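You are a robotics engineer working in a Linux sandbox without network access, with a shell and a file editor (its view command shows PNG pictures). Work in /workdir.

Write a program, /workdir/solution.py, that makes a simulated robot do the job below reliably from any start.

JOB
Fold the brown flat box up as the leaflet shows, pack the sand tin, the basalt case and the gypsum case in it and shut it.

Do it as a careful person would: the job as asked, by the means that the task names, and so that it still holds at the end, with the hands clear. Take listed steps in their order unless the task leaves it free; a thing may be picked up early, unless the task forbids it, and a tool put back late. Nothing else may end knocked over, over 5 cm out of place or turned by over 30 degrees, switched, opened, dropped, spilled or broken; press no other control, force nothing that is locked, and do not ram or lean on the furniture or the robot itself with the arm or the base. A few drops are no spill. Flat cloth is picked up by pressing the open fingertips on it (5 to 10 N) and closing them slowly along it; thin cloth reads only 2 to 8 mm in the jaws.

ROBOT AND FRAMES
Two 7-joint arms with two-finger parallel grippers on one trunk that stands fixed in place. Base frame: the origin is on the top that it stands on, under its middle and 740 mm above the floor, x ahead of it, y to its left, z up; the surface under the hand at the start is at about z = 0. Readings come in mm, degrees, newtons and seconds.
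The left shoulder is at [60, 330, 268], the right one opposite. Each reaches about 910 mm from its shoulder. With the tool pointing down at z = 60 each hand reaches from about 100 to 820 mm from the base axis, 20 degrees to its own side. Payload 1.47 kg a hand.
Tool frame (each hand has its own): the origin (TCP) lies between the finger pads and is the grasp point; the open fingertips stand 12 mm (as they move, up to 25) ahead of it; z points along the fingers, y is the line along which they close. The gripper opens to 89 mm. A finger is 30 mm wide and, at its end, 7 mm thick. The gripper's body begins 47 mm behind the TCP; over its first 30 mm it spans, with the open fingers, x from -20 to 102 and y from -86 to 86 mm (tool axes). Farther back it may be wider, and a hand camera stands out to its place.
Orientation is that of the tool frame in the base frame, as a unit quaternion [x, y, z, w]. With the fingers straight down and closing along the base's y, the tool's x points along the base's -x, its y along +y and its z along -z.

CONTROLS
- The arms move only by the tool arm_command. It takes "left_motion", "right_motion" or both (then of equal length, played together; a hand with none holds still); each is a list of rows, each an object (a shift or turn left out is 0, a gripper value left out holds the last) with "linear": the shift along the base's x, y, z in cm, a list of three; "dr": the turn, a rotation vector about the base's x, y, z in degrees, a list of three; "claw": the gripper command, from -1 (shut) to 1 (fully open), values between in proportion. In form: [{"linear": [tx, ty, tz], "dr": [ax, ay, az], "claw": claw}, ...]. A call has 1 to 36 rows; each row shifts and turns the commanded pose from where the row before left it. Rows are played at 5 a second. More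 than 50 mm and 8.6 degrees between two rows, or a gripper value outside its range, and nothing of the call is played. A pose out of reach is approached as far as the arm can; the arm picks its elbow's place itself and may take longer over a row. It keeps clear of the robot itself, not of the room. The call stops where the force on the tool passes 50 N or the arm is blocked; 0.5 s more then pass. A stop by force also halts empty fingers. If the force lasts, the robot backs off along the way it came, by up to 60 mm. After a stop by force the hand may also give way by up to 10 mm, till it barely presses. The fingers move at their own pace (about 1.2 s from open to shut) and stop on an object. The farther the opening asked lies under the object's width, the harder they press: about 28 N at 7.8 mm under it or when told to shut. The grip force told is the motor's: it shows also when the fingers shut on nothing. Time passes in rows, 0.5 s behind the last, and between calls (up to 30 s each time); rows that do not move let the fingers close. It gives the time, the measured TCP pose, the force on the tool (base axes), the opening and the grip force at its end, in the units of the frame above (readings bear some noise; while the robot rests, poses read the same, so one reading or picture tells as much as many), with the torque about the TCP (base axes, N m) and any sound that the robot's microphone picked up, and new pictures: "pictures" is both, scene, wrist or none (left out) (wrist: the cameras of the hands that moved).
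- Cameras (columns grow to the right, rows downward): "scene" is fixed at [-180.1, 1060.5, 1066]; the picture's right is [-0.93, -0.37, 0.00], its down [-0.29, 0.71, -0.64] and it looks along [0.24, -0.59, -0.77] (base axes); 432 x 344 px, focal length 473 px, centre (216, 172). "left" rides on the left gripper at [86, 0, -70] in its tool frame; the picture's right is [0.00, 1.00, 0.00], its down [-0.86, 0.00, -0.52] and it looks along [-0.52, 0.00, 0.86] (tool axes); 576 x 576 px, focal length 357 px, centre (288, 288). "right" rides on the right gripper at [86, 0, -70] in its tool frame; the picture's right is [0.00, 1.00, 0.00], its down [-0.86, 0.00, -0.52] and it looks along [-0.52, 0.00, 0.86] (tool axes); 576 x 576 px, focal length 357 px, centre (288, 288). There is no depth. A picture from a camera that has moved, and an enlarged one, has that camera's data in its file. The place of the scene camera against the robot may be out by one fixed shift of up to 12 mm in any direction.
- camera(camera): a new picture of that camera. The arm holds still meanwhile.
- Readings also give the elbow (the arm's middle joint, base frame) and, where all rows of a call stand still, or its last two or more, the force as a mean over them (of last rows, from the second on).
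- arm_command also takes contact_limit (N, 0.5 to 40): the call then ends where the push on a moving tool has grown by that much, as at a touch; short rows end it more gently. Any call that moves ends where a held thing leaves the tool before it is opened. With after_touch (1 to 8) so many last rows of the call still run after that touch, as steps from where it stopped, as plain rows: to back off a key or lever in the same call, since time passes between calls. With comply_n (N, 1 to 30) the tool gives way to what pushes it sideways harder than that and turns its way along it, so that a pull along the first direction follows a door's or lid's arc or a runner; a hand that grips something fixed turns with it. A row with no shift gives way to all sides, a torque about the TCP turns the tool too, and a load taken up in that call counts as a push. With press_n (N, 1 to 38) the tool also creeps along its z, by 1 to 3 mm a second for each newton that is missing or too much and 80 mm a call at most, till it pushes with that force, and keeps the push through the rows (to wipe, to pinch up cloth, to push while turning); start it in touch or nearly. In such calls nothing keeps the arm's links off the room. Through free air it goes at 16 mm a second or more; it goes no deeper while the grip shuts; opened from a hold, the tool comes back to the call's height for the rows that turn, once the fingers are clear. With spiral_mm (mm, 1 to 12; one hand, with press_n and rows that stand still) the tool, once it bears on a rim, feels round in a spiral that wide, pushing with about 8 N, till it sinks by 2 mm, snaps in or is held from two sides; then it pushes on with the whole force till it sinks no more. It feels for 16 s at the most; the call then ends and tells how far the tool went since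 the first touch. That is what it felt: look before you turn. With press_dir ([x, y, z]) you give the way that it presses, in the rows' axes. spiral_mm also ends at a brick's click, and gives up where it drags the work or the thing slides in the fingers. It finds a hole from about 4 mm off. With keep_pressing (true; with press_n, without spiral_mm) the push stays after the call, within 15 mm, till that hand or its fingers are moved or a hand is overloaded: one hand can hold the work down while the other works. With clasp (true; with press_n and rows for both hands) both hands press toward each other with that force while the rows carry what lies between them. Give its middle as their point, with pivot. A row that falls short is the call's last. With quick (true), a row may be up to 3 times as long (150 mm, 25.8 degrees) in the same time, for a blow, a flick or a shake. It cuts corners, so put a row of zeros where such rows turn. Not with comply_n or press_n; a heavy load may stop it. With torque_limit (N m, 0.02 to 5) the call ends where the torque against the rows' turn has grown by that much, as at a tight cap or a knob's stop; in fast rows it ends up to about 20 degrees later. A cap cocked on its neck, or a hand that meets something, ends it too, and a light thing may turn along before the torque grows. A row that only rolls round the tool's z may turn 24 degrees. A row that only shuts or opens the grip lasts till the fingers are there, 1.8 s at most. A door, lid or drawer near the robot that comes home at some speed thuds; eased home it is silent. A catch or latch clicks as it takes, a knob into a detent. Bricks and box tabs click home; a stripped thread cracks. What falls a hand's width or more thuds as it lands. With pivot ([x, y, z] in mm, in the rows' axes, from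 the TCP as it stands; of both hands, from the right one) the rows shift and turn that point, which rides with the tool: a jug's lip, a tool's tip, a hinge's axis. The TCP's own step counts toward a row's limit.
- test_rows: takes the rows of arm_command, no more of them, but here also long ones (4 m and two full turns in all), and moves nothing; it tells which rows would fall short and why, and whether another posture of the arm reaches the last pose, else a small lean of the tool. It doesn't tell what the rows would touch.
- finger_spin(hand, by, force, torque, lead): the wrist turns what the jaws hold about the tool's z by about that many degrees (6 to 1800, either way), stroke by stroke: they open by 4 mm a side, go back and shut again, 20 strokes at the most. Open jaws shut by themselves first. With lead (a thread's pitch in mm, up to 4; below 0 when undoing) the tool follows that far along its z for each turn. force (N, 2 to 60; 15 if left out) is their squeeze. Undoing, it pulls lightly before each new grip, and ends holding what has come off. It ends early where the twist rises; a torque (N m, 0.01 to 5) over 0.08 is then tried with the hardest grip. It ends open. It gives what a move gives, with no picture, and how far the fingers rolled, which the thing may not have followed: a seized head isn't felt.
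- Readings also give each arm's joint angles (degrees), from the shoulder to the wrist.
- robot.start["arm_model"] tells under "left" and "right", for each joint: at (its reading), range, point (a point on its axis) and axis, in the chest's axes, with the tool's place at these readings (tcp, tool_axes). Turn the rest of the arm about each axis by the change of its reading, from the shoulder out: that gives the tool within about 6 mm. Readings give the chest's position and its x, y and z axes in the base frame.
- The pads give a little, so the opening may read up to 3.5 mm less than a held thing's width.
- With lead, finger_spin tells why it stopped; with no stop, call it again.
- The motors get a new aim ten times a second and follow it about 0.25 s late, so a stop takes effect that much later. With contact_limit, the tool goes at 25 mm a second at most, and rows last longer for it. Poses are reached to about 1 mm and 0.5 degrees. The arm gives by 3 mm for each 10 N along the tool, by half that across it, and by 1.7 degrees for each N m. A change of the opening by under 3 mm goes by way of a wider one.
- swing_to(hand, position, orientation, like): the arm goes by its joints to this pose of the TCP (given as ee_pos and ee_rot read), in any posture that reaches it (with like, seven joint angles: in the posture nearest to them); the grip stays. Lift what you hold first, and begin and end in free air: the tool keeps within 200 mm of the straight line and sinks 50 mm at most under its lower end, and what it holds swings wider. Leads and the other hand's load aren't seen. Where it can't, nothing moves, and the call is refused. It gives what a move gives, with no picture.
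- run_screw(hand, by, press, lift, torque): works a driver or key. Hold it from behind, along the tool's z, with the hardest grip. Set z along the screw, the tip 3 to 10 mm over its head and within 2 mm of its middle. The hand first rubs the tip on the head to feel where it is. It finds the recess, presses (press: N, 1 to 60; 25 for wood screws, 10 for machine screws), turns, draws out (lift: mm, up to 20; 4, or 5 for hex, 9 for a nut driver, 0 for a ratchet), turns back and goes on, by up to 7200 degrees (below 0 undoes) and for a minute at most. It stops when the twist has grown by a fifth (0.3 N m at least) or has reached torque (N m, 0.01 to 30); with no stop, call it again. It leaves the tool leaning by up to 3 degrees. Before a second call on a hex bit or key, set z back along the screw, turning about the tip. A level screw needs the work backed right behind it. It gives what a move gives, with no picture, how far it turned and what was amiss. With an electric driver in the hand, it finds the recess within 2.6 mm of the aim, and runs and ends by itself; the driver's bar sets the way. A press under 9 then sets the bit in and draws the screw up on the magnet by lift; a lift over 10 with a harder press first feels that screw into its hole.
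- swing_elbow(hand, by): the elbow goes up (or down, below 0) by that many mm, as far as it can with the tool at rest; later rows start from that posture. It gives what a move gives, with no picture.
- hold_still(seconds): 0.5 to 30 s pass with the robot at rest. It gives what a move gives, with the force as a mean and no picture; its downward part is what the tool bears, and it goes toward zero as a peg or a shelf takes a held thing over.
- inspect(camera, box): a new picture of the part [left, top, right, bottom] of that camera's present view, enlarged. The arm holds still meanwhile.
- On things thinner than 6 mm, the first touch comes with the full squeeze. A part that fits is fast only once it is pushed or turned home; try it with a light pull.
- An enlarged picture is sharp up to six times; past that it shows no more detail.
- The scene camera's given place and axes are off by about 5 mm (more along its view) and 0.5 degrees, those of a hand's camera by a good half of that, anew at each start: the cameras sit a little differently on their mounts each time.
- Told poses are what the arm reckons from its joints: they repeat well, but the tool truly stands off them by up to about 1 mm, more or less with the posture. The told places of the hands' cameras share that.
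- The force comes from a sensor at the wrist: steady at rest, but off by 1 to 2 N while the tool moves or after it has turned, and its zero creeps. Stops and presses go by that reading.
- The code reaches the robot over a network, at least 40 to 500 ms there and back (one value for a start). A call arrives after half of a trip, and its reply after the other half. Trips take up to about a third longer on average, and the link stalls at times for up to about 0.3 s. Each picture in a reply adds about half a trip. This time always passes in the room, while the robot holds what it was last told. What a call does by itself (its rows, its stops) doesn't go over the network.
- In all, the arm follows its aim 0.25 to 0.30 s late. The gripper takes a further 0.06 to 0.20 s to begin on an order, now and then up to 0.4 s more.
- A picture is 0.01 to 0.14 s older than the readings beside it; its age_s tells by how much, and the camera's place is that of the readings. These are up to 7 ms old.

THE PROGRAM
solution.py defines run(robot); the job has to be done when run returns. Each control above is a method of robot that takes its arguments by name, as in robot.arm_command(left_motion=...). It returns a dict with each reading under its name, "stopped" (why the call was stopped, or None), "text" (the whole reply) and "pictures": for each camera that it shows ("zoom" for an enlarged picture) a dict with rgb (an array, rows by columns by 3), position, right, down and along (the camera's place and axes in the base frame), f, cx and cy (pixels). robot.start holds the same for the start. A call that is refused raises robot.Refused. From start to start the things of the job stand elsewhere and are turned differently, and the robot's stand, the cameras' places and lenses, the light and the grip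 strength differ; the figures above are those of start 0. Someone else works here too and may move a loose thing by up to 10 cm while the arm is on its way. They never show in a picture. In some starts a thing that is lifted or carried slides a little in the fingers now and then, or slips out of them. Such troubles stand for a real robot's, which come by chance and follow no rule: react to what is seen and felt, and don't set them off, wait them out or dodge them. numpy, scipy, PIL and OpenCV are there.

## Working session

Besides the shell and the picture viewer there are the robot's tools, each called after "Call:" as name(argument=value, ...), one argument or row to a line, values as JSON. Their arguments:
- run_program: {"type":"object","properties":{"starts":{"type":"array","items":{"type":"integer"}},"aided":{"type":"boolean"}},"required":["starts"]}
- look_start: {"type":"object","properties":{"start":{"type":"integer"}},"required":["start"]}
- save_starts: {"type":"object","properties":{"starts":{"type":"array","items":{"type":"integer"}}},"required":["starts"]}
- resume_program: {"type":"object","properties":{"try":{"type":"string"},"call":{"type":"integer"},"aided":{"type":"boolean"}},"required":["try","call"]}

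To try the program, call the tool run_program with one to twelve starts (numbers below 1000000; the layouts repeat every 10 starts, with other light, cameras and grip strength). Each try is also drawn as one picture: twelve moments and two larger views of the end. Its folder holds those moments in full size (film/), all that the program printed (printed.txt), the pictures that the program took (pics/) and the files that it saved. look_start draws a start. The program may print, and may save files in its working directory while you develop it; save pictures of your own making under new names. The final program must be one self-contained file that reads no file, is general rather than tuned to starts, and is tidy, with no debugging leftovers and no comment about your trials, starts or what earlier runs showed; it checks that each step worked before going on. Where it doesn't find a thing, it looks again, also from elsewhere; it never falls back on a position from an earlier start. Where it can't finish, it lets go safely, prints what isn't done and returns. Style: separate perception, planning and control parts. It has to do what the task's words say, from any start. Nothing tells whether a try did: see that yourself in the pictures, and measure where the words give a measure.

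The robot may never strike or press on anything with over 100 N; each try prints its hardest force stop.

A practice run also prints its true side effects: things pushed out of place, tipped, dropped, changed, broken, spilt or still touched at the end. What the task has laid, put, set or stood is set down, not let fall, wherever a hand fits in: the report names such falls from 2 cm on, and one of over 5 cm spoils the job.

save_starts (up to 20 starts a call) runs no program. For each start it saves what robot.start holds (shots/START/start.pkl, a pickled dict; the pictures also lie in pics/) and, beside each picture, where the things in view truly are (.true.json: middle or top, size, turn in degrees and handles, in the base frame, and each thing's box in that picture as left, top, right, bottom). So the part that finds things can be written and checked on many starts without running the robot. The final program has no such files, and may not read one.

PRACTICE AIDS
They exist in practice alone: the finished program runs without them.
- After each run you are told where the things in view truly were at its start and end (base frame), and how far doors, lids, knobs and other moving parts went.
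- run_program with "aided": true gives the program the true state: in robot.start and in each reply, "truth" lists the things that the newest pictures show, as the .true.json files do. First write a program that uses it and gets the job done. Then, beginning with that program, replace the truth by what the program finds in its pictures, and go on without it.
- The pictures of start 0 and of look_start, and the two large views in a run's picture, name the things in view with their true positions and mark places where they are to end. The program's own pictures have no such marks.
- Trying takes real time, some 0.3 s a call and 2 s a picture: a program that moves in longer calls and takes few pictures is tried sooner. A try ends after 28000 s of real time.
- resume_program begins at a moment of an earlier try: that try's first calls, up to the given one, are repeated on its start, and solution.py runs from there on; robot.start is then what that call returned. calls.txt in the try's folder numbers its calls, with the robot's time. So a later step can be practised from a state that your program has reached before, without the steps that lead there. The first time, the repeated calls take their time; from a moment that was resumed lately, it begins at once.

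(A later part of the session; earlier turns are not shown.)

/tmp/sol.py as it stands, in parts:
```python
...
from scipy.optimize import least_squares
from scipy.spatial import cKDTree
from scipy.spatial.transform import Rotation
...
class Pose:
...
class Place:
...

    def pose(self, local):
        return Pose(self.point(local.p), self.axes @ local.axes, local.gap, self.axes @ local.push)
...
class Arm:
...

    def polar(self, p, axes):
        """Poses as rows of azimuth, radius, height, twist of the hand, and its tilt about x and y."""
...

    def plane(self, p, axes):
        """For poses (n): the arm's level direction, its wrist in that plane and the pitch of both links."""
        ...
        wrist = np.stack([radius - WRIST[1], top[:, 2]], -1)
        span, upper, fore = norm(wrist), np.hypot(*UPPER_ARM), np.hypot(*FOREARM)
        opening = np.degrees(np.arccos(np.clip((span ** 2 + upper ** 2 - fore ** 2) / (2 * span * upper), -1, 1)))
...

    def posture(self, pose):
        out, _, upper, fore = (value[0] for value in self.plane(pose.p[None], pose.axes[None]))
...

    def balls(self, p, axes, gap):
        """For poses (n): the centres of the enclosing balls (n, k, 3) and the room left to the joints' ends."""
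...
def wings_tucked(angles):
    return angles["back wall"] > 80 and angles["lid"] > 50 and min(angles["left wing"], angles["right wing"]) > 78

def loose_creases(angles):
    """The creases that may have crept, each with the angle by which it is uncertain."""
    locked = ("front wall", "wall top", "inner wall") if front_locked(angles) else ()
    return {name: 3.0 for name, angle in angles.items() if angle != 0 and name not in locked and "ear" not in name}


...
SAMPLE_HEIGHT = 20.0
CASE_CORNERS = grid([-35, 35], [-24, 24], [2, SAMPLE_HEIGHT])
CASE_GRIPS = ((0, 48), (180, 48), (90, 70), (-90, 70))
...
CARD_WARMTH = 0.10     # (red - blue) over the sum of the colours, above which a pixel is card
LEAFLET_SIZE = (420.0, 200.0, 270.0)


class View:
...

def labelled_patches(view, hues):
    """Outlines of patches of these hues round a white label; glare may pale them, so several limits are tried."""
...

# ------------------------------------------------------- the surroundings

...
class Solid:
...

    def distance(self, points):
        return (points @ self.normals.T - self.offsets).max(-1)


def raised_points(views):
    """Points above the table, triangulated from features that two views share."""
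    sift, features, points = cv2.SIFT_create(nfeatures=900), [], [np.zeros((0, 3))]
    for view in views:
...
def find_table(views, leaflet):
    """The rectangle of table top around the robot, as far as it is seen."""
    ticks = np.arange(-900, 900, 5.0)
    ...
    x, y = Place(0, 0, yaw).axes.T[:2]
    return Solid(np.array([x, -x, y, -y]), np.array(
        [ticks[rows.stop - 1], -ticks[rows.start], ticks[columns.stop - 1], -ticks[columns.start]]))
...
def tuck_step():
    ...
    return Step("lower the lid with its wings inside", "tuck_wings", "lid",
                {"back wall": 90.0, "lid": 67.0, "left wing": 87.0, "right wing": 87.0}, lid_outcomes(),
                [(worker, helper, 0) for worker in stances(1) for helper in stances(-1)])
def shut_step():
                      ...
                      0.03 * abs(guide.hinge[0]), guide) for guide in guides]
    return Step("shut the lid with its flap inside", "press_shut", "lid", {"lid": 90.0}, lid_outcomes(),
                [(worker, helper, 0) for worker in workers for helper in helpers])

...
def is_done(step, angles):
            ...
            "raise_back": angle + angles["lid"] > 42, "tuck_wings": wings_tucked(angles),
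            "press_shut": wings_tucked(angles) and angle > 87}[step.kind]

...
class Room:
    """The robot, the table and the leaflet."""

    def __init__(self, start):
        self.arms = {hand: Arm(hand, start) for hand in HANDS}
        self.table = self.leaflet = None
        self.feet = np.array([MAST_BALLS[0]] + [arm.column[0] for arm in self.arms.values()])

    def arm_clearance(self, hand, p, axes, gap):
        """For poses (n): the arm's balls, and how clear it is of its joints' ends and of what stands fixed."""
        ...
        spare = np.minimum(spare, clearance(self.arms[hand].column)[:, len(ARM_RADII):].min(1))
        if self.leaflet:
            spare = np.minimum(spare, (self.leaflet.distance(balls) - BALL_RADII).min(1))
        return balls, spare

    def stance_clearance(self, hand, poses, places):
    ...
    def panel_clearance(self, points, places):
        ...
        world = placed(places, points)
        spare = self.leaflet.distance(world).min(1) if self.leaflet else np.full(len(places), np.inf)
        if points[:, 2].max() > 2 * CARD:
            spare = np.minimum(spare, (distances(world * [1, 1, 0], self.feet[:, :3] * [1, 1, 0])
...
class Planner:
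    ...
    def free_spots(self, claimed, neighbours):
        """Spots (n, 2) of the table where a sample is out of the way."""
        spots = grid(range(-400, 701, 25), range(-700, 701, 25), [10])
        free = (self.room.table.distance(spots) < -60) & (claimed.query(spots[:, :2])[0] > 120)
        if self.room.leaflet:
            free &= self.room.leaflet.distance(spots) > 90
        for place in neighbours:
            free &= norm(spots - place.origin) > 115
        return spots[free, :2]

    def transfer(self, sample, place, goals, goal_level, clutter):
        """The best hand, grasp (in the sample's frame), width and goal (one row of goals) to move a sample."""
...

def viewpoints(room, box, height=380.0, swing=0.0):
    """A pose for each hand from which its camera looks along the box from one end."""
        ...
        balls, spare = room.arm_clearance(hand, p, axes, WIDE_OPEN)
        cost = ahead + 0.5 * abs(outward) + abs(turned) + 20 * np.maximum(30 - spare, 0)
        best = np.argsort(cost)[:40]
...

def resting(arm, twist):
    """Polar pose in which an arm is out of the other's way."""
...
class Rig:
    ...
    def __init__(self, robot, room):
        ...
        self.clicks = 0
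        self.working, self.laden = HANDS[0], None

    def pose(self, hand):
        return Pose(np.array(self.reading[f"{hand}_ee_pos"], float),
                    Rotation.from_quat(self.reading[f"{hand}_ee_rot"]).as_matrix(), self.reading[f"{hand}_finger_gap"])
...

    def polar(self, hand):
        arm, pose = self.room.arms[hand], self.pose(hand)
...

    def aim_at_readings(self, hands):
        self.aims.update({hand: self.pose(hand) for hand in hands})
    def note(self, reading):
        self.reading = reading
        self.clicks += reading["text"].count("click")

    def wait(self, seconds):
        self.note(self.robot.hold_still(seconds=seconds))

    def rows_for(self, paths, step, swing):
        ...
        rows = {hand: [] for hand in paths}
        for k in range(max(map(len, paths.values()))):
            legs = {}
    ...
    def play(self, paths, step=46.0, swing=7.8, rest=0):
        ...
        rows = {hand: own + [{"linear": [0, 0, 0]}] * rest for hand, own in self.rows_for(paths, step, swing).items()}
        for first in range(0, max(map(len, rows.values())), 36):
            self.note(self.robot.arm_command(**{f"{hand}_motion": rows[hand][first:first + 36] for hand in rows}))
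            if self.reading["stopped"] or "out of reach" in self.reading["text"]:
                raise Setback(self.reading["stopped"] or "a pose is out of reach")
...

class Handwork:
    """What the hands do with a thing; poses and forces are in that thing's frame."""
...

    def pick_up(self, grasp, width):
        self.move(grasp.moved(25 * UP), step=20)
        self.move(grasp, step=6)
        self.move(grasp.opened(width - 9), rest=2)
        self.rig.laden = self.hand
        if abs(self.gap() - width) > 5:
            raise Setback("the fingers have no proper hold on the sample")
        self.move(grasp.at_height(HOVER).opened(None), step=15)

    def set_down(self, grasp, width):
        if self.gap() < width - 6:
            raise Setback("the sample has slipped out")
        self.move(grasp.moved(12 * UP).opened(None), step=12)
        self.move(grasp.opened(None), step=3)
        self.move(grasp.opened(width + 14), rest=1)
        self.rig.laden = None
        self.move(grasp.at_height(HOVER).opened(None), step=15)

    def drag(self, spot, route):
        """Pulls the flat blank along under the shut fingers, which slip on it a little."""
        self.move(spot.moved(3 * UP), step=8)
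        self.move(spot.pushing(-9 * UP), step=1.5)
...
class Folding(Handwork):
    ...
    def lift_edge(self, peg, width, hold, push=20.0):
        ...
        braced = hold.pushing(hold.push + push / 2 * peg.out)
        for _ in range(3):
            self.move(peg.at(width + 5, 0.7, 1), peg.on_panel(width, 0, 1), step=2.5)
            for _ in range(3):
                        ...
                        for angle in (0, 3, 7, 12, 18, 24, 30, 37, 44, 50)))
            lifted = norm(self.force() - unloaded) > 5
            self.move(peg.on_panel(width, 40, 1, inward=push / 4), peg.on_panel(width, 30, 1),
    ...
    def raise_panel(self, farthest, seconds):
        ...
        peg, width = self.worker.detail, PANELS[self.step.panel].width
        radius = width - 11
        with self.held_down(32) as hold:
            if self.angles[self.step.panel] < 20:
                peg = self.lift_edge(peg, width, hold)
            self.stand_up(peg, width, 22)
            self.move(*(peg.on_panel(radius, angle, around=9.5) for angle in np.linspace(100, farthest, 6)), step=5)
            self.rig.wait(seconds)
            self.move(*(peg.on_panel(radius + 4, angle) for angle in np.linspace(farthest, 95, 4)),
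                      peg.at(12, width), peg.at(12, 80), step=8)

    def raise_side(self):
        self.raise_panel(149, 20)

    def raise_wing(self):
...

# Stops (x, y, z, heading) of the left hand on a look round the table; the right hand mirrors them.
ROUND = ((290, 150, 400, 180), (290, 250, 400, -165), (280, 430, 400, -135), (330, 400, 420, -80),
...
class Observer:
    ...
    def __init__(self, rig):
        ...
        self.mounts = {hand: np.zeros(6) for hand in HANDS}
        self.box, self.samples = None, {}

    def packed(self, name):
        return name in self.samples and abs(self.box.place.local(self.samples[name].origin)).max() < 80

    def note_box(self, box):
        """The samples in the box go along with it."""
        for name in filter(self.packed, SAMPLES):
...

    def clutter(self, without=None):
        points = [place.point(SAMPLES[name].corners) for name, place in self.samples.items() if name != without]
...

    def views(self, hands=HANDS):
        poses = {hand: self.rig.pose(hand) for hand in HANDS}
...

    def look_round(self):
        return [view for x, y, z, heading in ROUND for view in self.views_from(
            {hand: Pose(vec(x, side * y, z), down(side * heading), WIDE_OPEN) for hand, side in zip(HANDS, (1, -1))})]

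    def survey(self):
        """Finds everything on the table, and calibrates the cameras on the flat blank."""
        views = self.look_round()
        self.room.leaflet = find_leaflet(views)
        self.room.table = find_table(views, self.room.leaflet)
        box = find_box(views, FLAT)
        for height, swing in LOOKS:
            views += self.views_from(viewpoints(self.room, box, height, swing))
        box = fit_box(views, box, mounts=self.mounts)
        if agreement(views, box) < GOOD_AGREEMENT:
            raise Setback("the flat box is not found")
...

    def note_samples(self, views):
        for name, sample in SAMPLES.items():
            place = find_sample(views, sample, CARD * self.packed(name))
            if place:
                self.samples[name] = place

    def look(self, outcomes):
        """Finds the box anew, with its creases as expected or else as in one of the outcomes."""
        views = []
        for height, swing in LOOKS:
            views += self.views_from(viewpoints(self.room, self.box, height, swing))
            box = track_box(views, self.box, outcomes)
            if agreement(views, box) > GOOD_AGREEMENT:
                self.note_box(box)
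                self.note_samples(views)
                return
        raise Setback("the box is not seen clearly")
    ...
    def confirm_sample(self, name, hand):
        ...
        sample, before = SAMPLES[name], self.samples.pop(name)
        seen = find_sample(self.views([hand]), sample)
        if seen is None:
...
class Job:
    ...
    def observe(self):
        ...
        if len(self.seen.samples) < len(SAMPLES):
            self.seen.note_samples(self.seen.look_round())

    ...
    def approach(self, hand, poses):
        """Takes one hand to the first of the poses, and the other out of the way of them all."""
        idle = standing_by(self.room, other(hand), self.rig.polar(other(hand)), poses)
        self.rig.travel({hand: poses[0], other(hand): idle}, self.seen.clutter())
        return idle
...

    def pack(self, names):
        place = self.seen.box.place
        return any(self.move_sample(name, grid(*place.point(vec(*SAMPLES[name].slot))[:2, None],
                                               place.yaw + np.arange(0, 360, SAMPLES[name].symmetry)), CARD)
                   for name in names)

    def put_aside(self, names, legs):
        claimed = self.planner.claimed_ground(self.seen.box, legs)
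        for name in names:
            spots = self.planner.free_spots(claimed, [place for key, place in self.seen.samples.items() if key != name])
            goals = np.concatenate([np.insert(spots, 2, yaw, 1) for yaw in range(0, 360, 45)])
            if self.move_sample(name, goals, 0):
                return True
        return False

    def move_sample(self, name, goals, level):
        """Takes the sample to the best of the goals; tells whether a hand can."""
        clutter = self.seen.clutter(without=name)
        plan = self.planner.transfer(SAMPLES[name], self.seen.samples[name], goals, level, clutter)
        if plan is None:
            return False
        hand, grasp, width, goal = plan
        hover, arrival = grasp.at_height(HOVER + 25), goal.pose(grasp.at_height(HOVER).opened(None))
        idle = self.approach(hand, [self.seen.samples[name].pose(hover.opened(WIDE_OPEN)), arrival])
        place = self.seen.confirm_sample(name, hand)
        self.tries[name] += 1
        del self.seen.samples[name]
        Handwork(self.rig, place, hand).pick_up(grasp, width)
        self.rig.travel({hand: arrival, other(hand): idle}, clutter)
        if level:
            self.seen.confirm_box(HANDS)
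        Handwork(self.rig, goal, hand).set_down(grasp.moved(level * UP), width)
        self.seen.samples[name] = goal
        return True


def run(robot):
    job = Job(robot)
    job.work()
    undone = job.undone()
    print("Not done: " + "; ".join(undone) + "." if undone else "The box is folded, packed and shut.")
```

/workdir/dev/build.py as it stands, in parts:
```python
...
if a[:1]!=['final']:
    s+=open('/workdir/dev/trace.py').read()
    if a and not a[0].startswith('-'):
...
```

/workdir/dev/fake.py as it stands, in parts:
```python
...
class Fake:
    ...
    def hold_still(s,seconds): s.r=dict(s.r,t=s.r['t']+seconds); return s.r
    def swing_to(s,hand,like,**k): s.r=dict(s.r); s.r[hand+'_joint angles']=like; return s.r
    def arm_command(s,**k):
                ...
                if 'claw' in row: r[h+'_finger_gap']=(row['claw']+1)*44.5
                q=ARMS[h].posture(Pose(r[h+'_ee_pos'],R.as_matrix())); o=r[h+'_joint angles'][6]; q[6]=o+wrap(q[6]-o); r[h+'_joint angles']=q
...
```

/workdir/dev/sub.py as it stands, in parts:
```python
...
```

View /workdir/pics/m.png

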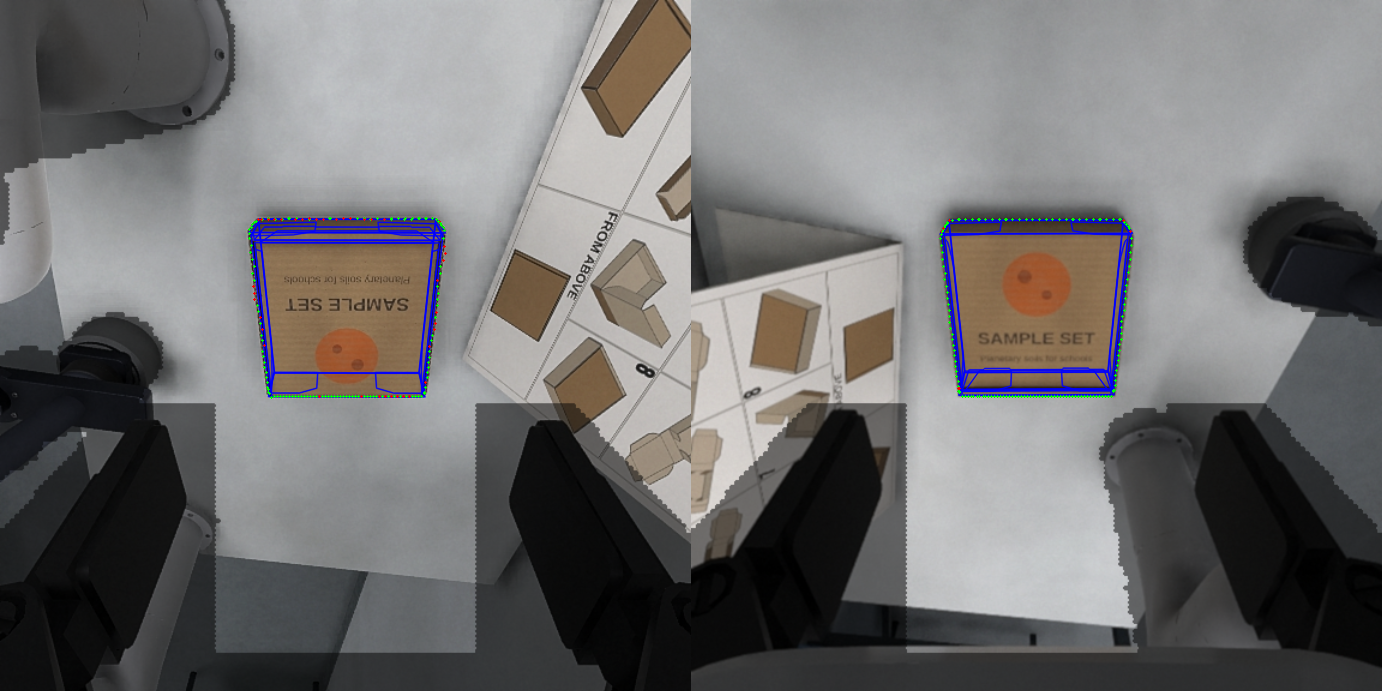

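```bash
cd /workdir && cp -r src src_052 && cd dev && cat > /tmp/ed.py <<'EOF'
import sys,re; sys.path.insert(0,'/workdir/dev')
from sub import sub
import glob
def between(f,a,b,new):
    f=glob.glob(f'/workdir/src/{f}*.py')[0]; s=open(f).read(); i=s.index(a); j=s.index(b,i) if b else len(s); open(f,'w').write(s[:i]+new+s[j:])
sub('10','from scipy.spatial import cKDTree','from scipy.sparse.csgraph import dijkstra\nfrom scipy.spatial import cKDTree')
# ---- robot
between('15','    def polar(self, p, axes):','    def plane(self','')
between('15','    def posture(self, pose):','    def balls(self','''    def postures(self, p, axes):
        """Poses (n) as rows of angles: the arm's azimuth, the pitch of both links, the hand's twist and its two tilts."""
        out, _, upper, fore = self.plane(p, axes)
        own = turn(np.outer(-bearing(out), UP)) @ axes
        across = np.cross(-UP, own[..., 2])
        size = norm(across)[:, None]
        tilt = across / np.maximum(size, 1e-9) * np.degrees(np.arcsin(np.minimum(size, 1)))
        return np.column_stack([bearing(out), upper, fore, bearing((turn(-tilt) @ own)[..., 0]), tilt[:, :2]])

    def posture(self, pose):
        return self.postures(pose.p[None], pose.axes[None])[0]

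    def upright_postures(self, rows):
        """The postures for rows of azimuth, radius, height and twist of an upright hand."""
        azimuth, radius, z, twist = np.transpose(rows)
        p = np.stack([self.shoulder[0] + radius * cos(azimuth), self.shoulder[1] + radius * sin(azimuth), z], -1)
        return self.postures(p, down(azimuth + np.clip(twist, -150, 150)))

    def poses(self, postures):
        azimuth, upper, fore, twist, tilt_x, tilt_y = postures.T
        rise, fall = 90 - upper - bearing(np.array(UPPER_ARM)), fore - 90 + bearing(np.array(FOREARM))
        radius = norm(UPPER_ARM) * cos(rise) + norm(FOREARM) * cos(fall) + WRIST[1]
        top = np.stack([radius * cos(azimuth), radius * sin(azimuth),
                        norm(UPPER_ARM) * sin(rise) + norm(FOREARM) * sin(fall)], -1)
        axes = turn(np.outer(azimuth, UP)) @ turn(np.stack([tilt_x, tilt_y, 0 * twist], -1)) @ down(twist)
        return self.shoulder + top + WRIST[0] * axes[..., 2], axes

    def joints(self, posture):
        azimuth, upper, fore, twist = posture[:4]
        return [float(a) for a in (self.sign * azimuth, upper, 0, 180 - upper - fore, 0, fore, -self.sign * twist)]

''')
sub('15','span, upper, fore = norm(wrist), np.hypot(*UPPER_ARM), np.hypot(*FOREARM)','span, upper, fore = norm(wrist), norm(UPPER_ARM), norm(FOREARM)')
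# ---- box
sub('20','''    locked = ("front wall", "wall top", "inner wall") if front_locked(angles) else ()
''','''    locked = ("front wall", "wall top", "inner wall") if front_locked(angles) else ()
    locked += ("left wing", "right wing", "flap") if wings_tucked(angles) else ()
''')
sub('20','''angles["back wall"] > 80 and angles["lid"] > 50''','''angles["back wall"] > 72 and angles["lid"] > 50''')
sub('40','''"press_shut", "lid", {"lid": 90.0}, lid_outcomes(),
                [(worker''','''"press_shut", "lid", {"back wall": 90.0, "lid": 90.0},
                lid_outcomes(), [(worker''')
sub('40','''{"back wall": 90.0, "lid": 67.0, "left wing": 87.0''','''{"back wall": 84.0, "lid": 66.0, "left wing": 87.0''')
sub('40','''wings_tucked(angles) and angle > 87}''','''wings_tucked(angles) and angle + angles["back wall"] > 175.5}''')
# ---- perception
sub('30','''LEAFLET_SIZE = (420.0, 200.0, 270.0)
''','''LEAFLET_SIZE = (420.0, 200.0, 270.0)
TABLE_DEPTH = 695.0
''')
between('30','def labelled_patches','# ------------------------------------------------------- the surr','''def coloured_patches(view, hues):
    """Outlines of patches of these hues, and whether each has a white label; glare may pale the colour."""
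    tinted = ((view.hue - hues[0]) % 360 < hues[1] - hues[0]) & (view.value > 0.1) & view.clear
    for saturation in (0.22, 0.13, 0.08):
        coloured = cv2.dilate((tinted & (view.saturation > saturation)).astype(np.uint8), np.ones((3, 3)))
        for outline in cv2.findContours(coloured, cv2.RETR_EXTERNAL, cv2.CHAIN_APPROX_SIMPLE)[0]:
            hull = cv2.convexHull(outline)
            if cv2.contourArea(hull) > 250:
                inside = cv2.fillConvexPoly(np.zeros(view.shape, np.uint8), hull, 1) > 0
                yield hull[:, 0], np.mean((view.saturation[inside] < 0.2) & (view.value[inside] > 0.4)) > 0.08


def sample_sightings(view, sample, level):
    """Places of the things of this sample's colour and shape, each with how badly it fits."""
    ways = np.stack([cos(np.arange(0, 360, 10)), sin(np.arange(0, 360, 10))])
    for hull, labelled in coloured_patches(view, sample.hues):
        extent = (hull @ ways).max(0) - 1
        middle = view.on_level((hull.min(0) + hull.max(0)) / 2, level + 15)
        scale = norm(middle - view.position) / view.focal

        def misses(values):
            corners = Place(*values).point(sample.corners) + level * UP
            return ((view.project(corners) @ ways).max(0) - extent) * scale

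        if scale < 3 and 800 < cv2.contourArea(hull) * scale ** 2 < 15000:
            fit = min((least_squares(misses, [*middle[:2], yaw], max_nfev=15) for yaw in range(1, sample.symmetry, 60)),
                      key=lambda result: result.cost)
            yield float(np.sqrt(np.mean(fit.fun ** 2))) + scale + 2 * (not labelled), Place(*fit.x)


def find_sample(views, sample, table, level=0.0, worst=5.0):
    sightings = [(badness, place) for view in views for badness, place in sample_sightings(view, sample, level)
                 if badness < worst and table.distance(place.origin) < 20]
    return min(sightings, key=lambda sighting: sighting[0])[1] if sightings else None


''')
between('30','    return Solid(np.array([x, -x, y, -y]), np.array(',None,'''    ways = np.array([x, -x, y, -y])
    edges = np.array([ticks[rows.stop - 1], -ticks[rows.start], ticks[columns.stop - 1], -ticks[columns.start]])
    back = np.argmin(ways[:2] @ leaflet.normals[0]) if leaflet else np.argmax(edges[:2])
    edges[back] = TABLE_DEPTH - edges[1 - back]   # a pale wall hides that edge
    return Solid(ways, edges), Solid(-ways[[back]], -edges[[back]] - 10)


''')
sub('30','"""The rectangle of table top around the robot, as far as it is seen."""','"""The table top around the robot, and the wall behind the leaflet."""')
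# ---- planner
sub('45','''    """The robot, the table and the leaflet."""''','''    """The robot, the table, the leaflet and the wall."""''')
sub('45','''        self.table = self.leaflet = None
''','''        self.table = None
        self.solids = [Solid(UP[None], np.array([LEAFLET_SIZE[2]]))]   # until it is seen, the leaflet may be anywhere
        self.shunned = {hand: [] for hand in HANDS}                    # where an arm has been held up, as its balls
''')
sub('45','''        if self.leaflet:
            spare = np.minimum(spare, (self.leaflet.distance(balls) - BALL_RADII).min(1))
        return balls, spare
''','''        spare = np.minimum(spare, (self.distance(balls) - BALL_RADII).min(1))
        for shunned in self.shunned[hand]:
            spare = np.minimum(spare, LEAST + 2 + 0.3 * norm(balls - shunned).max(1))
        return balls, spare
''')
sub('45','''    def arm_clearance(self''','''    def distance(self, points):
        return np.min([solid.distance(points) for solid in self.solids], 0)

    def shun(self, hand, pose):
        self.shunned[hand].append(self.arms[hand].balls(pose.p[None], pose.axes[None], pose.gap)[0][0])

    def arm_clearance(self''')
sub('45','''        spare = self.leaflet.distance(world).min(1) if self.leaflet else np.full(len(places), np.inf)
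''','''        spare = self.distance(world).min(1)
''')
sub('45','''        if self.room.leaflet:
            free &= self.room.leaflet.distance(spots) > 90
''','''        free &= self.room.distance(spots) > 90
''')
between('45','    def transfer(self','def viewpoints','''    def transfer(self, sample, place, goals, into_box, clutter):
        """The best hand, grasp (in the sample's frame), width and goal; goals are rows of x, y, yaw and a cost."""
        options = []
        for hand, (heading, width), lean in itertools.product(HANDS, sample.grips, (0, 10, -10, 20, -20, 28, -28)):
            grasp = grasp_pose(heading, width, lean)
            balls, spare = self.room.stance_clearance(hand, grasp_stance(grasp), place.array[None])
            fingers = balls[0, 1, -len(FINGER_BALLS):]
            beside = (clutter.query(fingers)[0] - FINGER_BALLS[:, 3]).min() + 12
            cost = crowding(min(spare[0], beside)) + 0.3 * max(60 - spare[0], 0) + 1.5 * abs(lean) + 0.6 * width
            if np.isfinite(cost) and len(goals) and (not into_box or (lean == 0 and width < 60)):
                poses = grasp_stance(grasp) + grasp_stance(grasp_pose(heading, width, 0))
                spare = self.room.stance_clearance(hand, poses, goals)[1]
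                costs = (cost + goals[:, 3] + crowding(spare) + 0.3 * np.maximum(60 - spare, 0)
                         + 0.02 * norm(goals[:, :2] - place.array[:2]) + 0.01 * abs(wrap(goals[:, 2] - place.yaw)))
                options.append((costs.min(), hand, grasp, width, Place(*goals[costs.argmin(), :3])))
        best = min(options, key=lambda option: option[0], default=(np.inf,))
        return best[1:] if np.isfinite(best[0]) else None


def free_slots(box, sample, others):
    """Goals in the box where the sample and the fingers keep clear of these points of the other samples."""
    slots = np.vstack([vec(*sample.slot), grid([-40, 0, 40], [-38, 0, 38], [0])])
    taken = (abs(box.place.local(others)[:, None, :2] - slots[:, :2]) < (39, 42)).all(2).any(0)
    return np.reshape([(*box.place.point(slot)[:2], box.place.yaw + yaw, 0.3 * norm(slot - slots[0]))
                       for slot in slots[~taken] for yaw in range(0, 360, sample.symmetry)], (-1, 4))


def grasp_pose(heading, width, lean):
    axes = leaning(down(heading), down(heading)[:, 0], lean)
    lowest = 4.5 + FINGER_HALF_WIDTH * sin(abs(lean))
    tips = vec(0, 0, SAMPLE_HEIGHT / 2) + axes[:, 2] * (SAMPLE_HEIGHT / 2 - lowest) / cos(lean)
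    return tip_at(tips, axes, width).opened(min(WIDE_OPEN, width + 22))


def grasp_stance(grasp):
    return [grasp.at_height(HOVER + 25), grasp]


''')
sub('45','''        """Spots (n, 2) of the table where a sample is out of the way."""''','''        """Goals on the table where a sample is out of the way."""''')
sub('45','''        return spots[free, :2]
''','''        return np.reshape([(x, y, yaw, 0) for x, y, _ in spots[free] for yaw in range(0, 360, 45)], (-1, 4))
''')
sub('45','''np.maximum(30 - spare, 0)''','''np.maximum(40 - spare, 0)''')
between('45','def resting(arm',None,'''def standing_by(room, hand, posture, busy):
    """A posture for the idle hand near its present one, clear of these postures of the other."""
    arm, partner = room.arms[hand], room.arms[other(hand)]
    options = np.vstack([posture, arm.upright_postures(grid(
        np.sign(arm.shoulder[1]) * np.arange(-30, 106, 15), [280, 360, 460], [400], posture[3] + vec(0, -60, 60)))])
    balls, spare = room.arm_clearance(hand, *arm.poses(options), WIDE_OPEN)
    spare = np.minimum(spare - 15, apart(balls[:, None], partner.balls(*partner.poses(busy), WIDE_OPEN)[0]).min(1) - 45)
    return options[np.argmin(abs(options - posture).max(1) + 10 * np.maximum(AMPLE - spare, 0))]


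class Router:
    """Finds swings that take the hands through free air, one at a time; costs are in seconds."""
    WANTED = 40.0   # clearance

    def __init__(self, room, clutter, gaps, laden, trails):
        self.room, self.clutter, self.gaps, self.laden, self.trails = room, clutter, gaps, laden, trails

    def clearance(self, hand, postures, partner):
        p, axes = self.room.arms[hand].poses(postures)
        balls, spare = self.room.arm_clearance(hand, p, axes, self.gaps[hand])
        things = (np.minimum(self.clutter.query(balls)[0], balls[..., 2]) - BALL_RADII).min(1)
        if hand == self.laden:
            things = np.minimum(things, self.clutter.query(p[:, None] + grid([-30, 0, 30], [-30, 0, 30], [-30]))[0].min(1))
        return np.min([spare, np.where(things > 0, 2 * things, things), apart(balls, partner)], 0)

    def stops(self, hand, start, goal):
        """Postures where a way may bend; start and goal come first."""
        arm, ends = self.room.arms[hand], np.array([start, goal])
        p, axes = arm.poses(ends)
        raised = np.concatenate([arm.postures(p + rise * UP, axes) for rise in (0, 40, 100, 190, 290)])
        twisted = np.concatenate([np.where(np.arange(6) == 3, end, raised) for end in ends])
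        low, high = np.minimum(ends.min(0), 0), np.maximum(ends.max(0), 0)
        scattered = np.random.default_rng(0).uniform((low[0] - 20, 200, 130, low[3] - 40),
                                                     (high[0] + 20, 480, 460, high[3] + 40), (70, 4))
        return np.vstack([ends, raised, twisted, arm.upright_postures(scattered), *self.trails[hand]])

    def way(self, hand, start, goal, partner_posture, budget):
        """The cost and the stops of one hand's cheapest way; its legs are checked only as they are needed."""
        partner = self.room.arms[other(hand)]
        partner = partner.balls(*partner.poses(partner_posture[None]), self.gaps[other(hand)])[0][0]
        stops = self.stops(hand, start, goal)
        spare = self.clearance(hand, stops, partner)
        at_ends = spare[:2]

        def allowance(postures, rate):
            return (at_ends + rate * abs(postures[:, None] - [start, goal]).max(2)).min(1)

        def risk(first, last):
            postures = np.linspace(first, last, int((abs(last - first) / [2, 2, 2, 6, 3, 3]).max()) + 2)
            found = self.clearance(hand, postures, partner)
            if (found < np.minimum(allowance(postures, 0.3) - 4, 8)).any():
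                return np.inf
            return 0.002 * (np.maximum(np.minimum(allowance(postures, 1), self.WANTED) - found, 0) ** 2).sum()

        stops = stops[spare >= np.minimum(allowance(stops, 0.3) - 4, 15)]
        costs = 0.9 + abs(stops[:, None] - stops).max(2) / 50
        checked, arrival = set(), 0.02 * max(self.WANTED - at_ends[1], 0) ** 2
        while at_ends[1] > -8 and len(checked) < 1500:
            totals, previous = dijkstra(costs, indices=0, return_predecessors=True)
            if not totals[1] + arrival < budget:
                break
            path = [1]
            while path[0] != 0:
                path.insert(0, previous[path[0]])
            fresh = set(zip(path, path[1:])) - checked
            if not fresh:
                return totals[1] + arrival, stops[path[1:]]
            for a, b in fresh:
                costs[a, b] += risk(stops[a], stops[b])
            checked |= fresh
        return np.inf, []

    def swings(self, start, goal):
        """Pairs of hand and posture; if need be, one hand first makes room for the other."""
        orders = [[(hand, goal[hand]), (other(hand), goal[other(hand)])] for hand in HANDS]
        for hand in HANDS:
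            aside = standing_by(self.room, hand, start[hand], np.linspace(start[other(hand)], goal[other(hand)], 6))
            orders.append([(hand, aside), (other(hand), goal[other(hand)]), (hand, goal[hand])])
        for budget in (25, 60, 400):
            best = None
            for order in orders:
                at, total, swings = dict(start), 0, []
                for hand, end in order:
                    if total < budget and abs(end - at[hand]).max() > 1.5:
                        cost, stops = self.way(hand, at[hand], end, at[other(hand)], budget - total)
                        at[hand], total, swings = end, total + cost, swings + [(hand, stop) for stop in stops]
                if total < budget:
                    budget, best = total, swings
            if best is not None:
                return best
        raise Setback("the hands find no free way")


''')
# ---- control
between('50','        self.working, self.laden = HANDS[0], None','    def pose(self','''        self.working, self.laden = HANDS[0], None
        self.trails = {hand: collections.deque(maxlen=8) for hand in HANDS}

''')
between('50','    def polar(self, hand):','    def aim_at_readings','''    def posture(self, hand):
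        arm = self.room.arms[hand]
        posture, wound = arm.posture(self.pose(hand)), -arm.sign * self.joints(hand)[6]
        posture[3] = np.clip(wound + wrap(posture[3] - wound), -TURN_LIMIT, TURN_LIMIT)
        return posture

''')
sub('50','''        self.clicks += reading["text"].count("click")
''','''        self.clicks += reading["text"].count("click")
        if "left the tool" in reading["text"]:
            self.laden = None
''')
between('50','            if self.reading["stopped"] or "out of reach"','class Handwork','''            self.check(paths)

    def check(self, hands):
        for hand in hands:
            if f"{hand} hand out of reach" in self.reading["text"]:
                self.room.shun(hand, self.pose(hand))
                raise Setback(f"the {hand} hand falls short")
        if self.reading["stopped"]:
            raise Setback(self.reading["stopped"])

    def lower(self, hand, depth):
        """Lowers the hand by so much, or till it touches; tells by how much it stays short."""
        level, count = self.pose(hand).p[2] - depth, int(min(depth / 4, 35)) + 1
        rows = [{"linear": [0, 0, -depth / count / 10]}] * count
        self.note(self.robot.arm_command(**{f"{hand}_motion": rows}, contact_limit=6))
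        self.aim_at_readings([hand])
        return self.pose(hand).p[2] - level

    def swing(self, hand, pose, joints):
        self.note(self.robot.swing_to(hand=hand, position=pose.p.tolist(), like=list(joints),
                                      orientation=Rotation.from_matrix(pose.axes).as_quat().tolist()))
        self.check([hand])

    def straighten(self, hand):
        """Brings an elbow that has drifted aside back up, in steps so small that the hand stays in place."""
        pose, joints = self.pose(hand), self.joints(hand)
        with contextlib.suppress(self.robot.Refused):
            for like in np.linspace(joints, self.room.arms[hand].joints(self.posture(hand)), int(abs(joints[2]) / 22) + 1)[1:]:
                self.swing(hand, pose, like.tolist())

    def travel(self, goals, clutter):
        """Takes the hands through free air to their goals; going by the joints keeps the elbows up."""
        self.aim_at_readings(HANDS)
        self.play({hand: [self.pose(hand).opened(goal.gap)] for hand, goal in goals.items()
                   if goal.gap is not None and goal.gap < self.pose(hand).gap - 3})
        for hand in HANDS:
            self.straighten(hand)
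        arms = self.room.arms
        router = Router(self.room, clutter, {hand: self.pose(hand).gap for hand in HANDS}, self.laden, self.trails)
        for hand, posture in router.swings({hand: self.posture(hand) for hand in HANDS},
                                           {hand: arms[hand].posture(goals[hand]) for hand in HANDS}):
            pose = arms[hand].pose(posture).opened(self.pose(hand).gap)
            try:
                self.swing(hand, pose, arms[hand].joints(posture))
            except self.robot.Refused:
                self.room.shun(hand, pose)
                raise
            self.trails[hand].append(posture)
        self.aim_at_readings(HANDS)
        self.play({hand: [goal.opened(None), goal] for hand, goal in goals.items()})

    def let_go(self):
        """Ends whatever the hands were doing: a sample is set down, and the fingers open and rise."""
        self.wait(0.5)
        if self.laden:
            self.lower(self.laden, max(self.pose(self.laden).p[2] - 25, 1))
        self.laden = None
        for hand in (self.working, other(self.working)):
            here = self.pose(hand)
            risen = here.at_height(max(HOVER + 25, min(here.p[2] + 50, 400))).opened(None)
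            inward = (self.room.arms[hand].shoulder - here.p) * [1, 1, 0]
            self.attempt(hand, here.opened(here.gap + 14 if here.gap > 2 else None), rest=2)
            if not self.attempt(hand, risen):
                self.attempt(hand, risen.moved(50 * inward / norm(inward)).at_height(self.pose(hand).p[2] + 20))
                self.attempt(hand, self.pose(hand).at_height(risen.p[2]).opened(None))

    def attempt(self, hand, pose, rest=0):
        self.aim_at_readings([hand])
        try:
            self.play({hand: [pose]}, step=10, rest=rest)
        except (Setback, self.robot.Refused):
            return False
        return True


''')
sub('15','''    def joints(self, posture):''','''    def pose(self, posture):
        return Pose(*(part[0] for part in self.poses(posture[None])))

    def joints(self, posture):''')
sub('50','for k in range(max(map(len, paths.values()))):','for k in range(max(map(len, paths.values()), default=0)):')
sub('50','for first in range(0, max(map(len, rows.values())), 36):','for first in range(0, max(map(len, rows.values()), default=0), 36):')
between('50','    def pick_up(self','    def drag(self','''    def pick_up(self, grasp, width):
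        self.move(grasp.moved(55 * UP), step=20)
        if self.rig.lower(self.hand, 55) > 4:
            raise Setback("the fingers came down on something")
        self.move(grasp.opened(width - 9), rest=3)
        if abs(self.gap() - width) > 5:
            raise Setback("the fingers have no proper hold on the sample")
        self.rig.laden = self.hand
        self.move(grasp.at_height(HOVER).opened(None), step=15)

    def set_down(self, grasp, width, level):
        if self.gap() < width - 6:
            self.rig.laden = None
            raise Setback("the sample has slipped out")
        if self.rig.lower(self.hand, self.position()[2] - grasp.p[2] - level + 0.5) > 12:
            raise Setback("the sample does not come down")
        self.rig.play({self.hand: [self.rig.pose(self.hand).opened(width + 14)]}, rest=1)
        self.rig.laden = None
        self.move(grasp.at_height(HOVER).opened(None), step=15)

''')
between('50','''            for _ in range(3):
                self.move(peg.on_panel(width, 0, 1, inward=0.6''','            lifted = norm','''            radius = width
            for _ in range(7):
                self.move(peg.on_panel(radius, 0, 1, inward=0.6 * push), helper=[braced], step=2.5)
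                advance = (self.position() - peg.at(width, 0, 1).p) @ peg.out
                peg, missing = peg.shifted(outward=advance), 0.55 * push - (self.force() - unloaded) @ peg.out
                if missing < 3:
                    break
                if advance > -0.7:   # on the edge, but too lightly
                    radius = max(radius - 0.12 * missing, width - 2.5)
            self.move(peg.on_panel(radius, 0, 1, inward=0.8 * push),
                      *(peg.on_panel(radius, angle, 1, inward=push, around=CREASE_MOMENT / width * min(1, angle / 14))
                        for angle in (0, 3, 7, 12, 18, 24, 30, 37, 44, 50)))
''')
# ---- job
between('60','# Stops (x, y','LOOKS =','''# Stops (x, y, z, heading, lean) of the left hand on a look round the table; the right hand mirrors them.
ROUND = ((290, 150, 400, 180, 0), (290, 250, 400, -165, 0), (280, 430, 400, -135, 0), (330, 400, 420, -80, 0),
         (340, 430, 440, -20, 0), (300, 140, 420, 0, 0), (270, 230, 400, -10, 22), (270, 130, 400, 0, 22))
''')
sub('60','''        self.box, self.samples = None, {}

    def packed(self, name):
        return name in self.samples and abs(self.box.place.local(self.samples[name].origin)).max() < 80
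''','''        self.box, self.samples = None, {}
        self.swerves = itertools.cycle((0, 18, -18))   # no two looks round in a row are the same

    def packed(self, name):
        return (name in self.samples and front_locked(self.box.angles)
                and abs(self.box.place.local(self.samples[name].origin)).max() < 76)
''')
between('60','    def clutter(self','    def views(self','''    def sample_points(self, without=None):
        return np.concatenate([np.zeros((1, 3))] + [place.point(SAMPLES[name].corners)
                                                    for name, place in self.samples.items() if name != without])

    def clutter(self, without=None):
        return cKDTree(np.concatenate([self.sample_points(without)] + ([self.box.surface()] if self.box else [])))

''')
between('60','    def look_round(self','    def survey','''    def look_round(self):
        swerve = next(self.swerves)
        return [view for x, y, z, heading, lean in ROUND for view in self.views_from(
            {hand: Pose(vec(x + swerve, side * (y + 2 * abs(swerve)), z),
                        leaning(down(side * (heading + swerve)), vec(1, 0), lean), WIDE_OPEN)
             for hand, side in zip(HANDS, (1, -1))})]

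''')
sub('60','''        self.room.leaflet = find_leaflet(views)
        self.room.table = find_table(views, self.room.leaflet)
''','''        leaflet = find_leaflet(views)
        if leaflet is None:
            views += self.look_round()
            leaflet = find_leaflet(views)
        self.room.table, wall = find_table(views, leaflet)
        self.room.solids = [wall, leaflet] if leaflet else [wall]
''')
between('60','    def note_samples(self','    def look(self','''    def note_samples(self, views):
        for name, sample in SAMPLES.items():
            place = find_sample(views, sample, self.room.table, CARD * self.packed(name))
            if place:
                self.samples[name] = place

    def search_samples(self):
        """Looks round for samples that are missing; one that has fallen may lie askew."""
        views = self.look_round()
        self.note_samples(views)
        for name in SAMPLES.keys() - self.samples.keys():
            place = find_sample(views, SAMPLES[name], self.room.table, worst=9)
            if place:
                self.samples[name] = place

''')
sub('60','seen = find_sample(self.views([hand]), sample)','seen = find_sample(self.views([hand]), sample, self.room.table, worst=9)')
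sub('60','self.seen.note_samples(self.seen.look_round())','self.seen.search_samples()')
sub('60','''        idle = standing_by(self.room, other(hand), self.rig.polar(other(hand)), poses)
''','''        busy = np.array([self.room.arms[hand].posture(pose) for pose in poses])
        idle = self.room.arms[other(hand)].pose(standing_by(self.room, other(hand), self.rig.posture(other(hand)), busy))
''')
between('60','    def pack(self','def run(robot)','''    def pack(self, names):
        """Puts one of these samples into the box, or first one that has fallen in there into its own slot."""
        box, places = self.seen.box, self.seen.samples
        slots = {name: free_slots(box, sample, self.seen.sample_points(name)) for name, sample in SAMPLES.items()}
        if not all(len(slots[name]) for name in names):
            names = [name for name, sample in SAMPLES.items()
                     if norm(box.place.local(places[name].origin) - vec(*sample.slot)) > 10]
        return any(self.move_sample(name, slots[name], True) for name in names)

    def put_aside(self, names, legs):
        claimed = self.planner.claimed_ground(self.seen.box, legs)
        return any(self.move_sample(name, self.planner.free_spots(
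            claimed, [place for key, place in self.seen.samples.items() if key != name]), False) for name in names)

    def move_sample(self, name, goals, into_box):
        """Takes the sample to the best of the goals; tells whether a hand can."""
        clutter = self.seen.clutter(without=name)
        plan = self.planner.transfer(SAMPLES[name], self.seen.samples[name], goals, into_box, clutter)
        if plan is None:
            return False
        hand, grasp, width, goal = plan
        idle = self.approach(hand, [place.pose(pose) for place in (self.seen.samples[name], goal)
                                    for pose in grasp_stance(grasp.opened(WIDE_OPEN))])
        origin = self.seen.confirm_sample(name, hand)

        def bring_to(place, inside):
            self.rig.travel({hand: place.pose(grasp.at_height(HOVER).opened(None)), other(hand): idle}, clutter)
            if inside:
                self.seen.confirm_box(HANDS)
            Handwork(self.rig, place, hand).set_down(grasp, width, CARD * inside)
            self.seen.samples[name] = place

        self.tries[name] += 1
        del self.seen.samples[name]
        Handwork(self.rig, origin, hand).pick_up(grasp, width)
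        try:
            bring_to(goal, into_box)
        except (Setback, self.rig.robot.Refused):
            if self.rig.laden and self.rig.attempt(hand, self.rig.pose(hand).moved(60 * UP).opened(None)):
                bring_to(origin, False)
            raise
        return True


''')
sub('20','CASE_CORNERS = grid([-35, 35], [-24, 24], [2, SAMPLE_HEIGHT])','CASE_CORNERS = grid([-35, -12, 12, 35], [-24, 0, 24], [2, SAMPLE_HEIGHT])')
EOF
python3 /tmp/ed.py && cat >> sub.py <<'EOF'
def between(f,a,b,new):
    import glob
    f=glob.glob(f'/workdir/src/{f}*.py')[0] if not f.endswith('.py') else f
    s=open(f).read(); i=s.index(a); j=s.index(b,i) if b else len(s); open(f,'w').write(s[:i]+new+s[j:])
EOF
python3 - <<'EOF'
from sub import *
sub('t2.py',"room.leaflet=Solid(np.array([n,-f,al,-al,UP]),np.array([foot*.86,200-foot,c@al+222,-c@al+222,270]))","sg=np.sign(x); room.solids=[Solid(np.array([[-sg,0,0.]]),np.array([-10.-L[5][int(sg<0)]])),Solid(np.array([n,-f,al,-al,UP]),np.array([foot*.86,200-foot,c@al+222,-c@al+222,270]))]")
sub('fake.py',"o.room.leaflet,o.room.table=R.leaflet,R.table","o.room.solids,o.room.table=R.solids,R.table")
sub('fake.py',"def swing_to(s,hand,like,**k): s.r=dict(s.r); s.r[hand+'_joint angles']=like; return s.r","""def swing_to(s,hand,like,position,orientation):
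        r=s.r=dict(s.r); s.calls+=1; r['t']+=.9+abs(np.subtract(like,r[hand+'_joint angles'])).max()/50; r[hand+'_joint angles']=like; r[hand+'_ee_pos']=position; r[hand+'_ee_rot']=orientation; return r""")
sub('fake.py',"q=ARMS[h].posture(Pose(r[h+'_ee_pos'],R.as_matrix()))","q=ARMS[h].joints(ARMS[h].posture(Pose(r[h+'_ee_pos'],R.as_matrix())))")
sub('fake.py',"lambda w,g,width:say(f'put","lambda w,g,width,l:say(f'put")
sub('fake.py',"Job.MOST_SETBACKS=1","""Job.MOST_SETBACKS=1
_sw=Router.swings; ST=[]
def sw(r,a,b):
    t=time.time(); x=_sw(r,a,b); at=dict(a); m=99
    for h,p in x:
        o=r.room.arms[other(h)]; c=r.clearance(h,np.linspace(at[h],p,30),o.balls(*o.poses(at[other(h)][None]),r.gaps[other(h)])[0][0]); m=min(m,c.min()); at[h]=p
    ST.append((time.time()-t,len(x),m))
    if m<8 or time.time()-t>3: say(f'<{time.time()-t:.0f}s n{len(x)} c{m:.0f}>')
    return x
Router.swings=sw""")
sub('fake.py',"'cpu',round(time.time()-t0))","'cpu',round(time.time()-t0),'route cpu,n',np.sum(ST,0)[:2],len(ST)); ST.clear()")
sub('trace.py',"leaflet=so(o.room.leaflet)","solids=[so(s) for s in o.room.solids]")
sub('trace.py',"o.room.leaflet and (_r(o.room.leaflet.normals[0], 2), _r(o.room.leaflet.offsets, 0))","[(_r(s.normals[0], 2), _r(s.offsets, 0)) for s in o.room.solids[1:]]")
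sub('trace.py',"job.room.leaflet, job.room.table = so(_STATE['leaflet'])","job.room.solids, job.room.table = [so(s) for s in _STATE['solids']]")
sub('trace.py',"before=lambda w, p, width, _n=_n: print(_n.upper(), w.hand[0], _r(w.place","before=lambda w, p, width, *a, _n=_n: print(_n.upper(), w.hand[0], _r(w.place")
sub('trace.py',"swing {kw['hand'][0]} q","swing {kw['hand'][0]} {_r(kw['position'],0)} q")
EOF
(python3 fake.py 0 2 > /tmp/a.txt 2>&1 & python3 fake.py 1 7 > /tmp/b.txt 2>&1; wait); cat /tmp/a.txt /tmp/b.txt
```

```text
L0: Setback: the hands find no free way
Setback: the hands find no free way
Not done: find the box, fold it, pack it and shut it.
Traceback (most recent call last):
  File "/workdir/dev/fake.py", line 50, in <module>
    t0=time.time(); say(f'L{S}:'); f=Fake(S); run(f); print('   t',round(f.r['t']),'calls',f.calls,'cpu',round(time.time()-t0),'route cpu,n',np.sum(ST,0)[:2],len(ST)); ST.clear()
                                                                                                                                             ~~~~~~~~~~~~^^^^
IndexError: invalid index to scalar variable.
L1: Setback: the hands find no free way
Setback: the hands find no free way
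Not done: find the box, fold it, pack it and shut it.
Traceback (most recent call last):
  File "/workdir/dev/fake.py", line 50, in <module>
    t0=time.time(); say(f'L{S}:'); f=Fake(S); run(f); print('   t',round(f.r['t']),'calls',f.calls,'cpu',round(time.time()-t0),'route cpu,n',np.sum(ST,0)[:2],len(ST)); ST.clear()
                                                                                                                                             ~~~~~~~~~~~~^^^^
IndexError: invalid index to scalar variable.
```

```bash
cd /workdir/dev && python3 - <<'EOF'
from offline import *
R=Room(START)
for sw in (0,18,-18):
  for x,y,z,h,l in ROUND:
    o=[];B=[]
    for hand,side in zip(HANDS,(1,-1)):
        P=Pose(vec(x+sw,side*(y+2*abs(sw)),z),leaning(down(side*(h+sw)),vec(1,0),l),89); a=R.arms[hand]; q=a.posture(P); b,s=R.arm_clearance(hand,*a.poses(q[None]),89); B.append(b)
    print(sw,q,norm(a.pose(q).p-P.p).round(2),s,apart(*B))
EOF
```

```text
0 [ 38.  -33.7  94.8 142.    0.   -0. ] 0.0 [-60.] [137.]
0 [ 19.2 -42.6  98.6 145.8   0.   -0. ] 0.0 [-60.] [340.1]
0 [-24.4 -42.9  98.7 159.4   0.   -0. ] 0.0 [-60.] [286.4]
0 [-14.5 -34.8  98.7  94.5   0.   -0. ] 0.0 [-60.] [360.5]
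0 [-19.7 -30.  100.6  39.7   0.   -0. ] 0.0 [-60.] [348.8]
0 [ 38.4 -29.9  97.  -38.4   0.   -0. ] 0.0 [-60.] [117.]
0 [ 18.3 -29.6  90.5  -8.3   6.9  20.9] 0.0 [-60.] [298.4]
0 [ 33.5 -21.3  88.6 -33.5  12.1  18.4] 0.0 [-60.] [97.]
18 [ 30.1 -34.6  95.2 131.9   0.   -0. ] 0.0 [-60.] [213.5]
18 [ 10.1 -41.1  97.9 136.9   0.   -0. ] 0.0 [-60.] [390.4]
18 [-29.7 -37.   96.1 146.7   0.   -0. ] 0.0 [-60.] [281.4]
18 [-20.2 -29.7  97.   82.2   0.   -0. ] 0.0 [-60.] [347.5]
18 [-24.5 -24.6  99.1  26.5   0.   -0. ] 0.0 [-60.] [349.6]
18 [ 30.8 -30.9  97.3 -48.8   0.   -0. ] 0.0 [-60.] [193.5]
18 [ 11.3 -28.1  90.  -19.3   4.3  21.6] 0.0 [-60.] [369.9]
18 [ 27.1 -21.8  88.7 -45.1  10.   19.6] 0.0 [-60.] [173.5]
-18 [ 34.2 -40.2  97.5 163.8   0.   -0. ] 0.0 [-60.] [213.5]
-18 [ 11.7 -47.5 101.2 171.3   0.   -0. ] 0.0 [-60.] [391.3]
-18 [ -34.   -42.6   98.6 -173.     0.    -0. ] 0.0 [-60.] [239.6]
-18 [-22.8 -35.8  99.1 120.8   0.   -0. ] 0.0 [-60.] [317.2]
-18 [-27.4 -30.4 100.7  65.4   0.   -0. ] 0.0 [-60.] [317.2]
-18 [ 34.7 -36.3  99.3 -16.7   0.   -0. ] 0.0 [-60.] [193.5]
-18 [ 12.7 -34.7  92.1  15.3   4.8  21.5] 0.0 [-60.] [379.7]
-18 [ 30.  -27.8  90.  -12.   11.   19.1] 0.0 [-60.] [173.5]
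```

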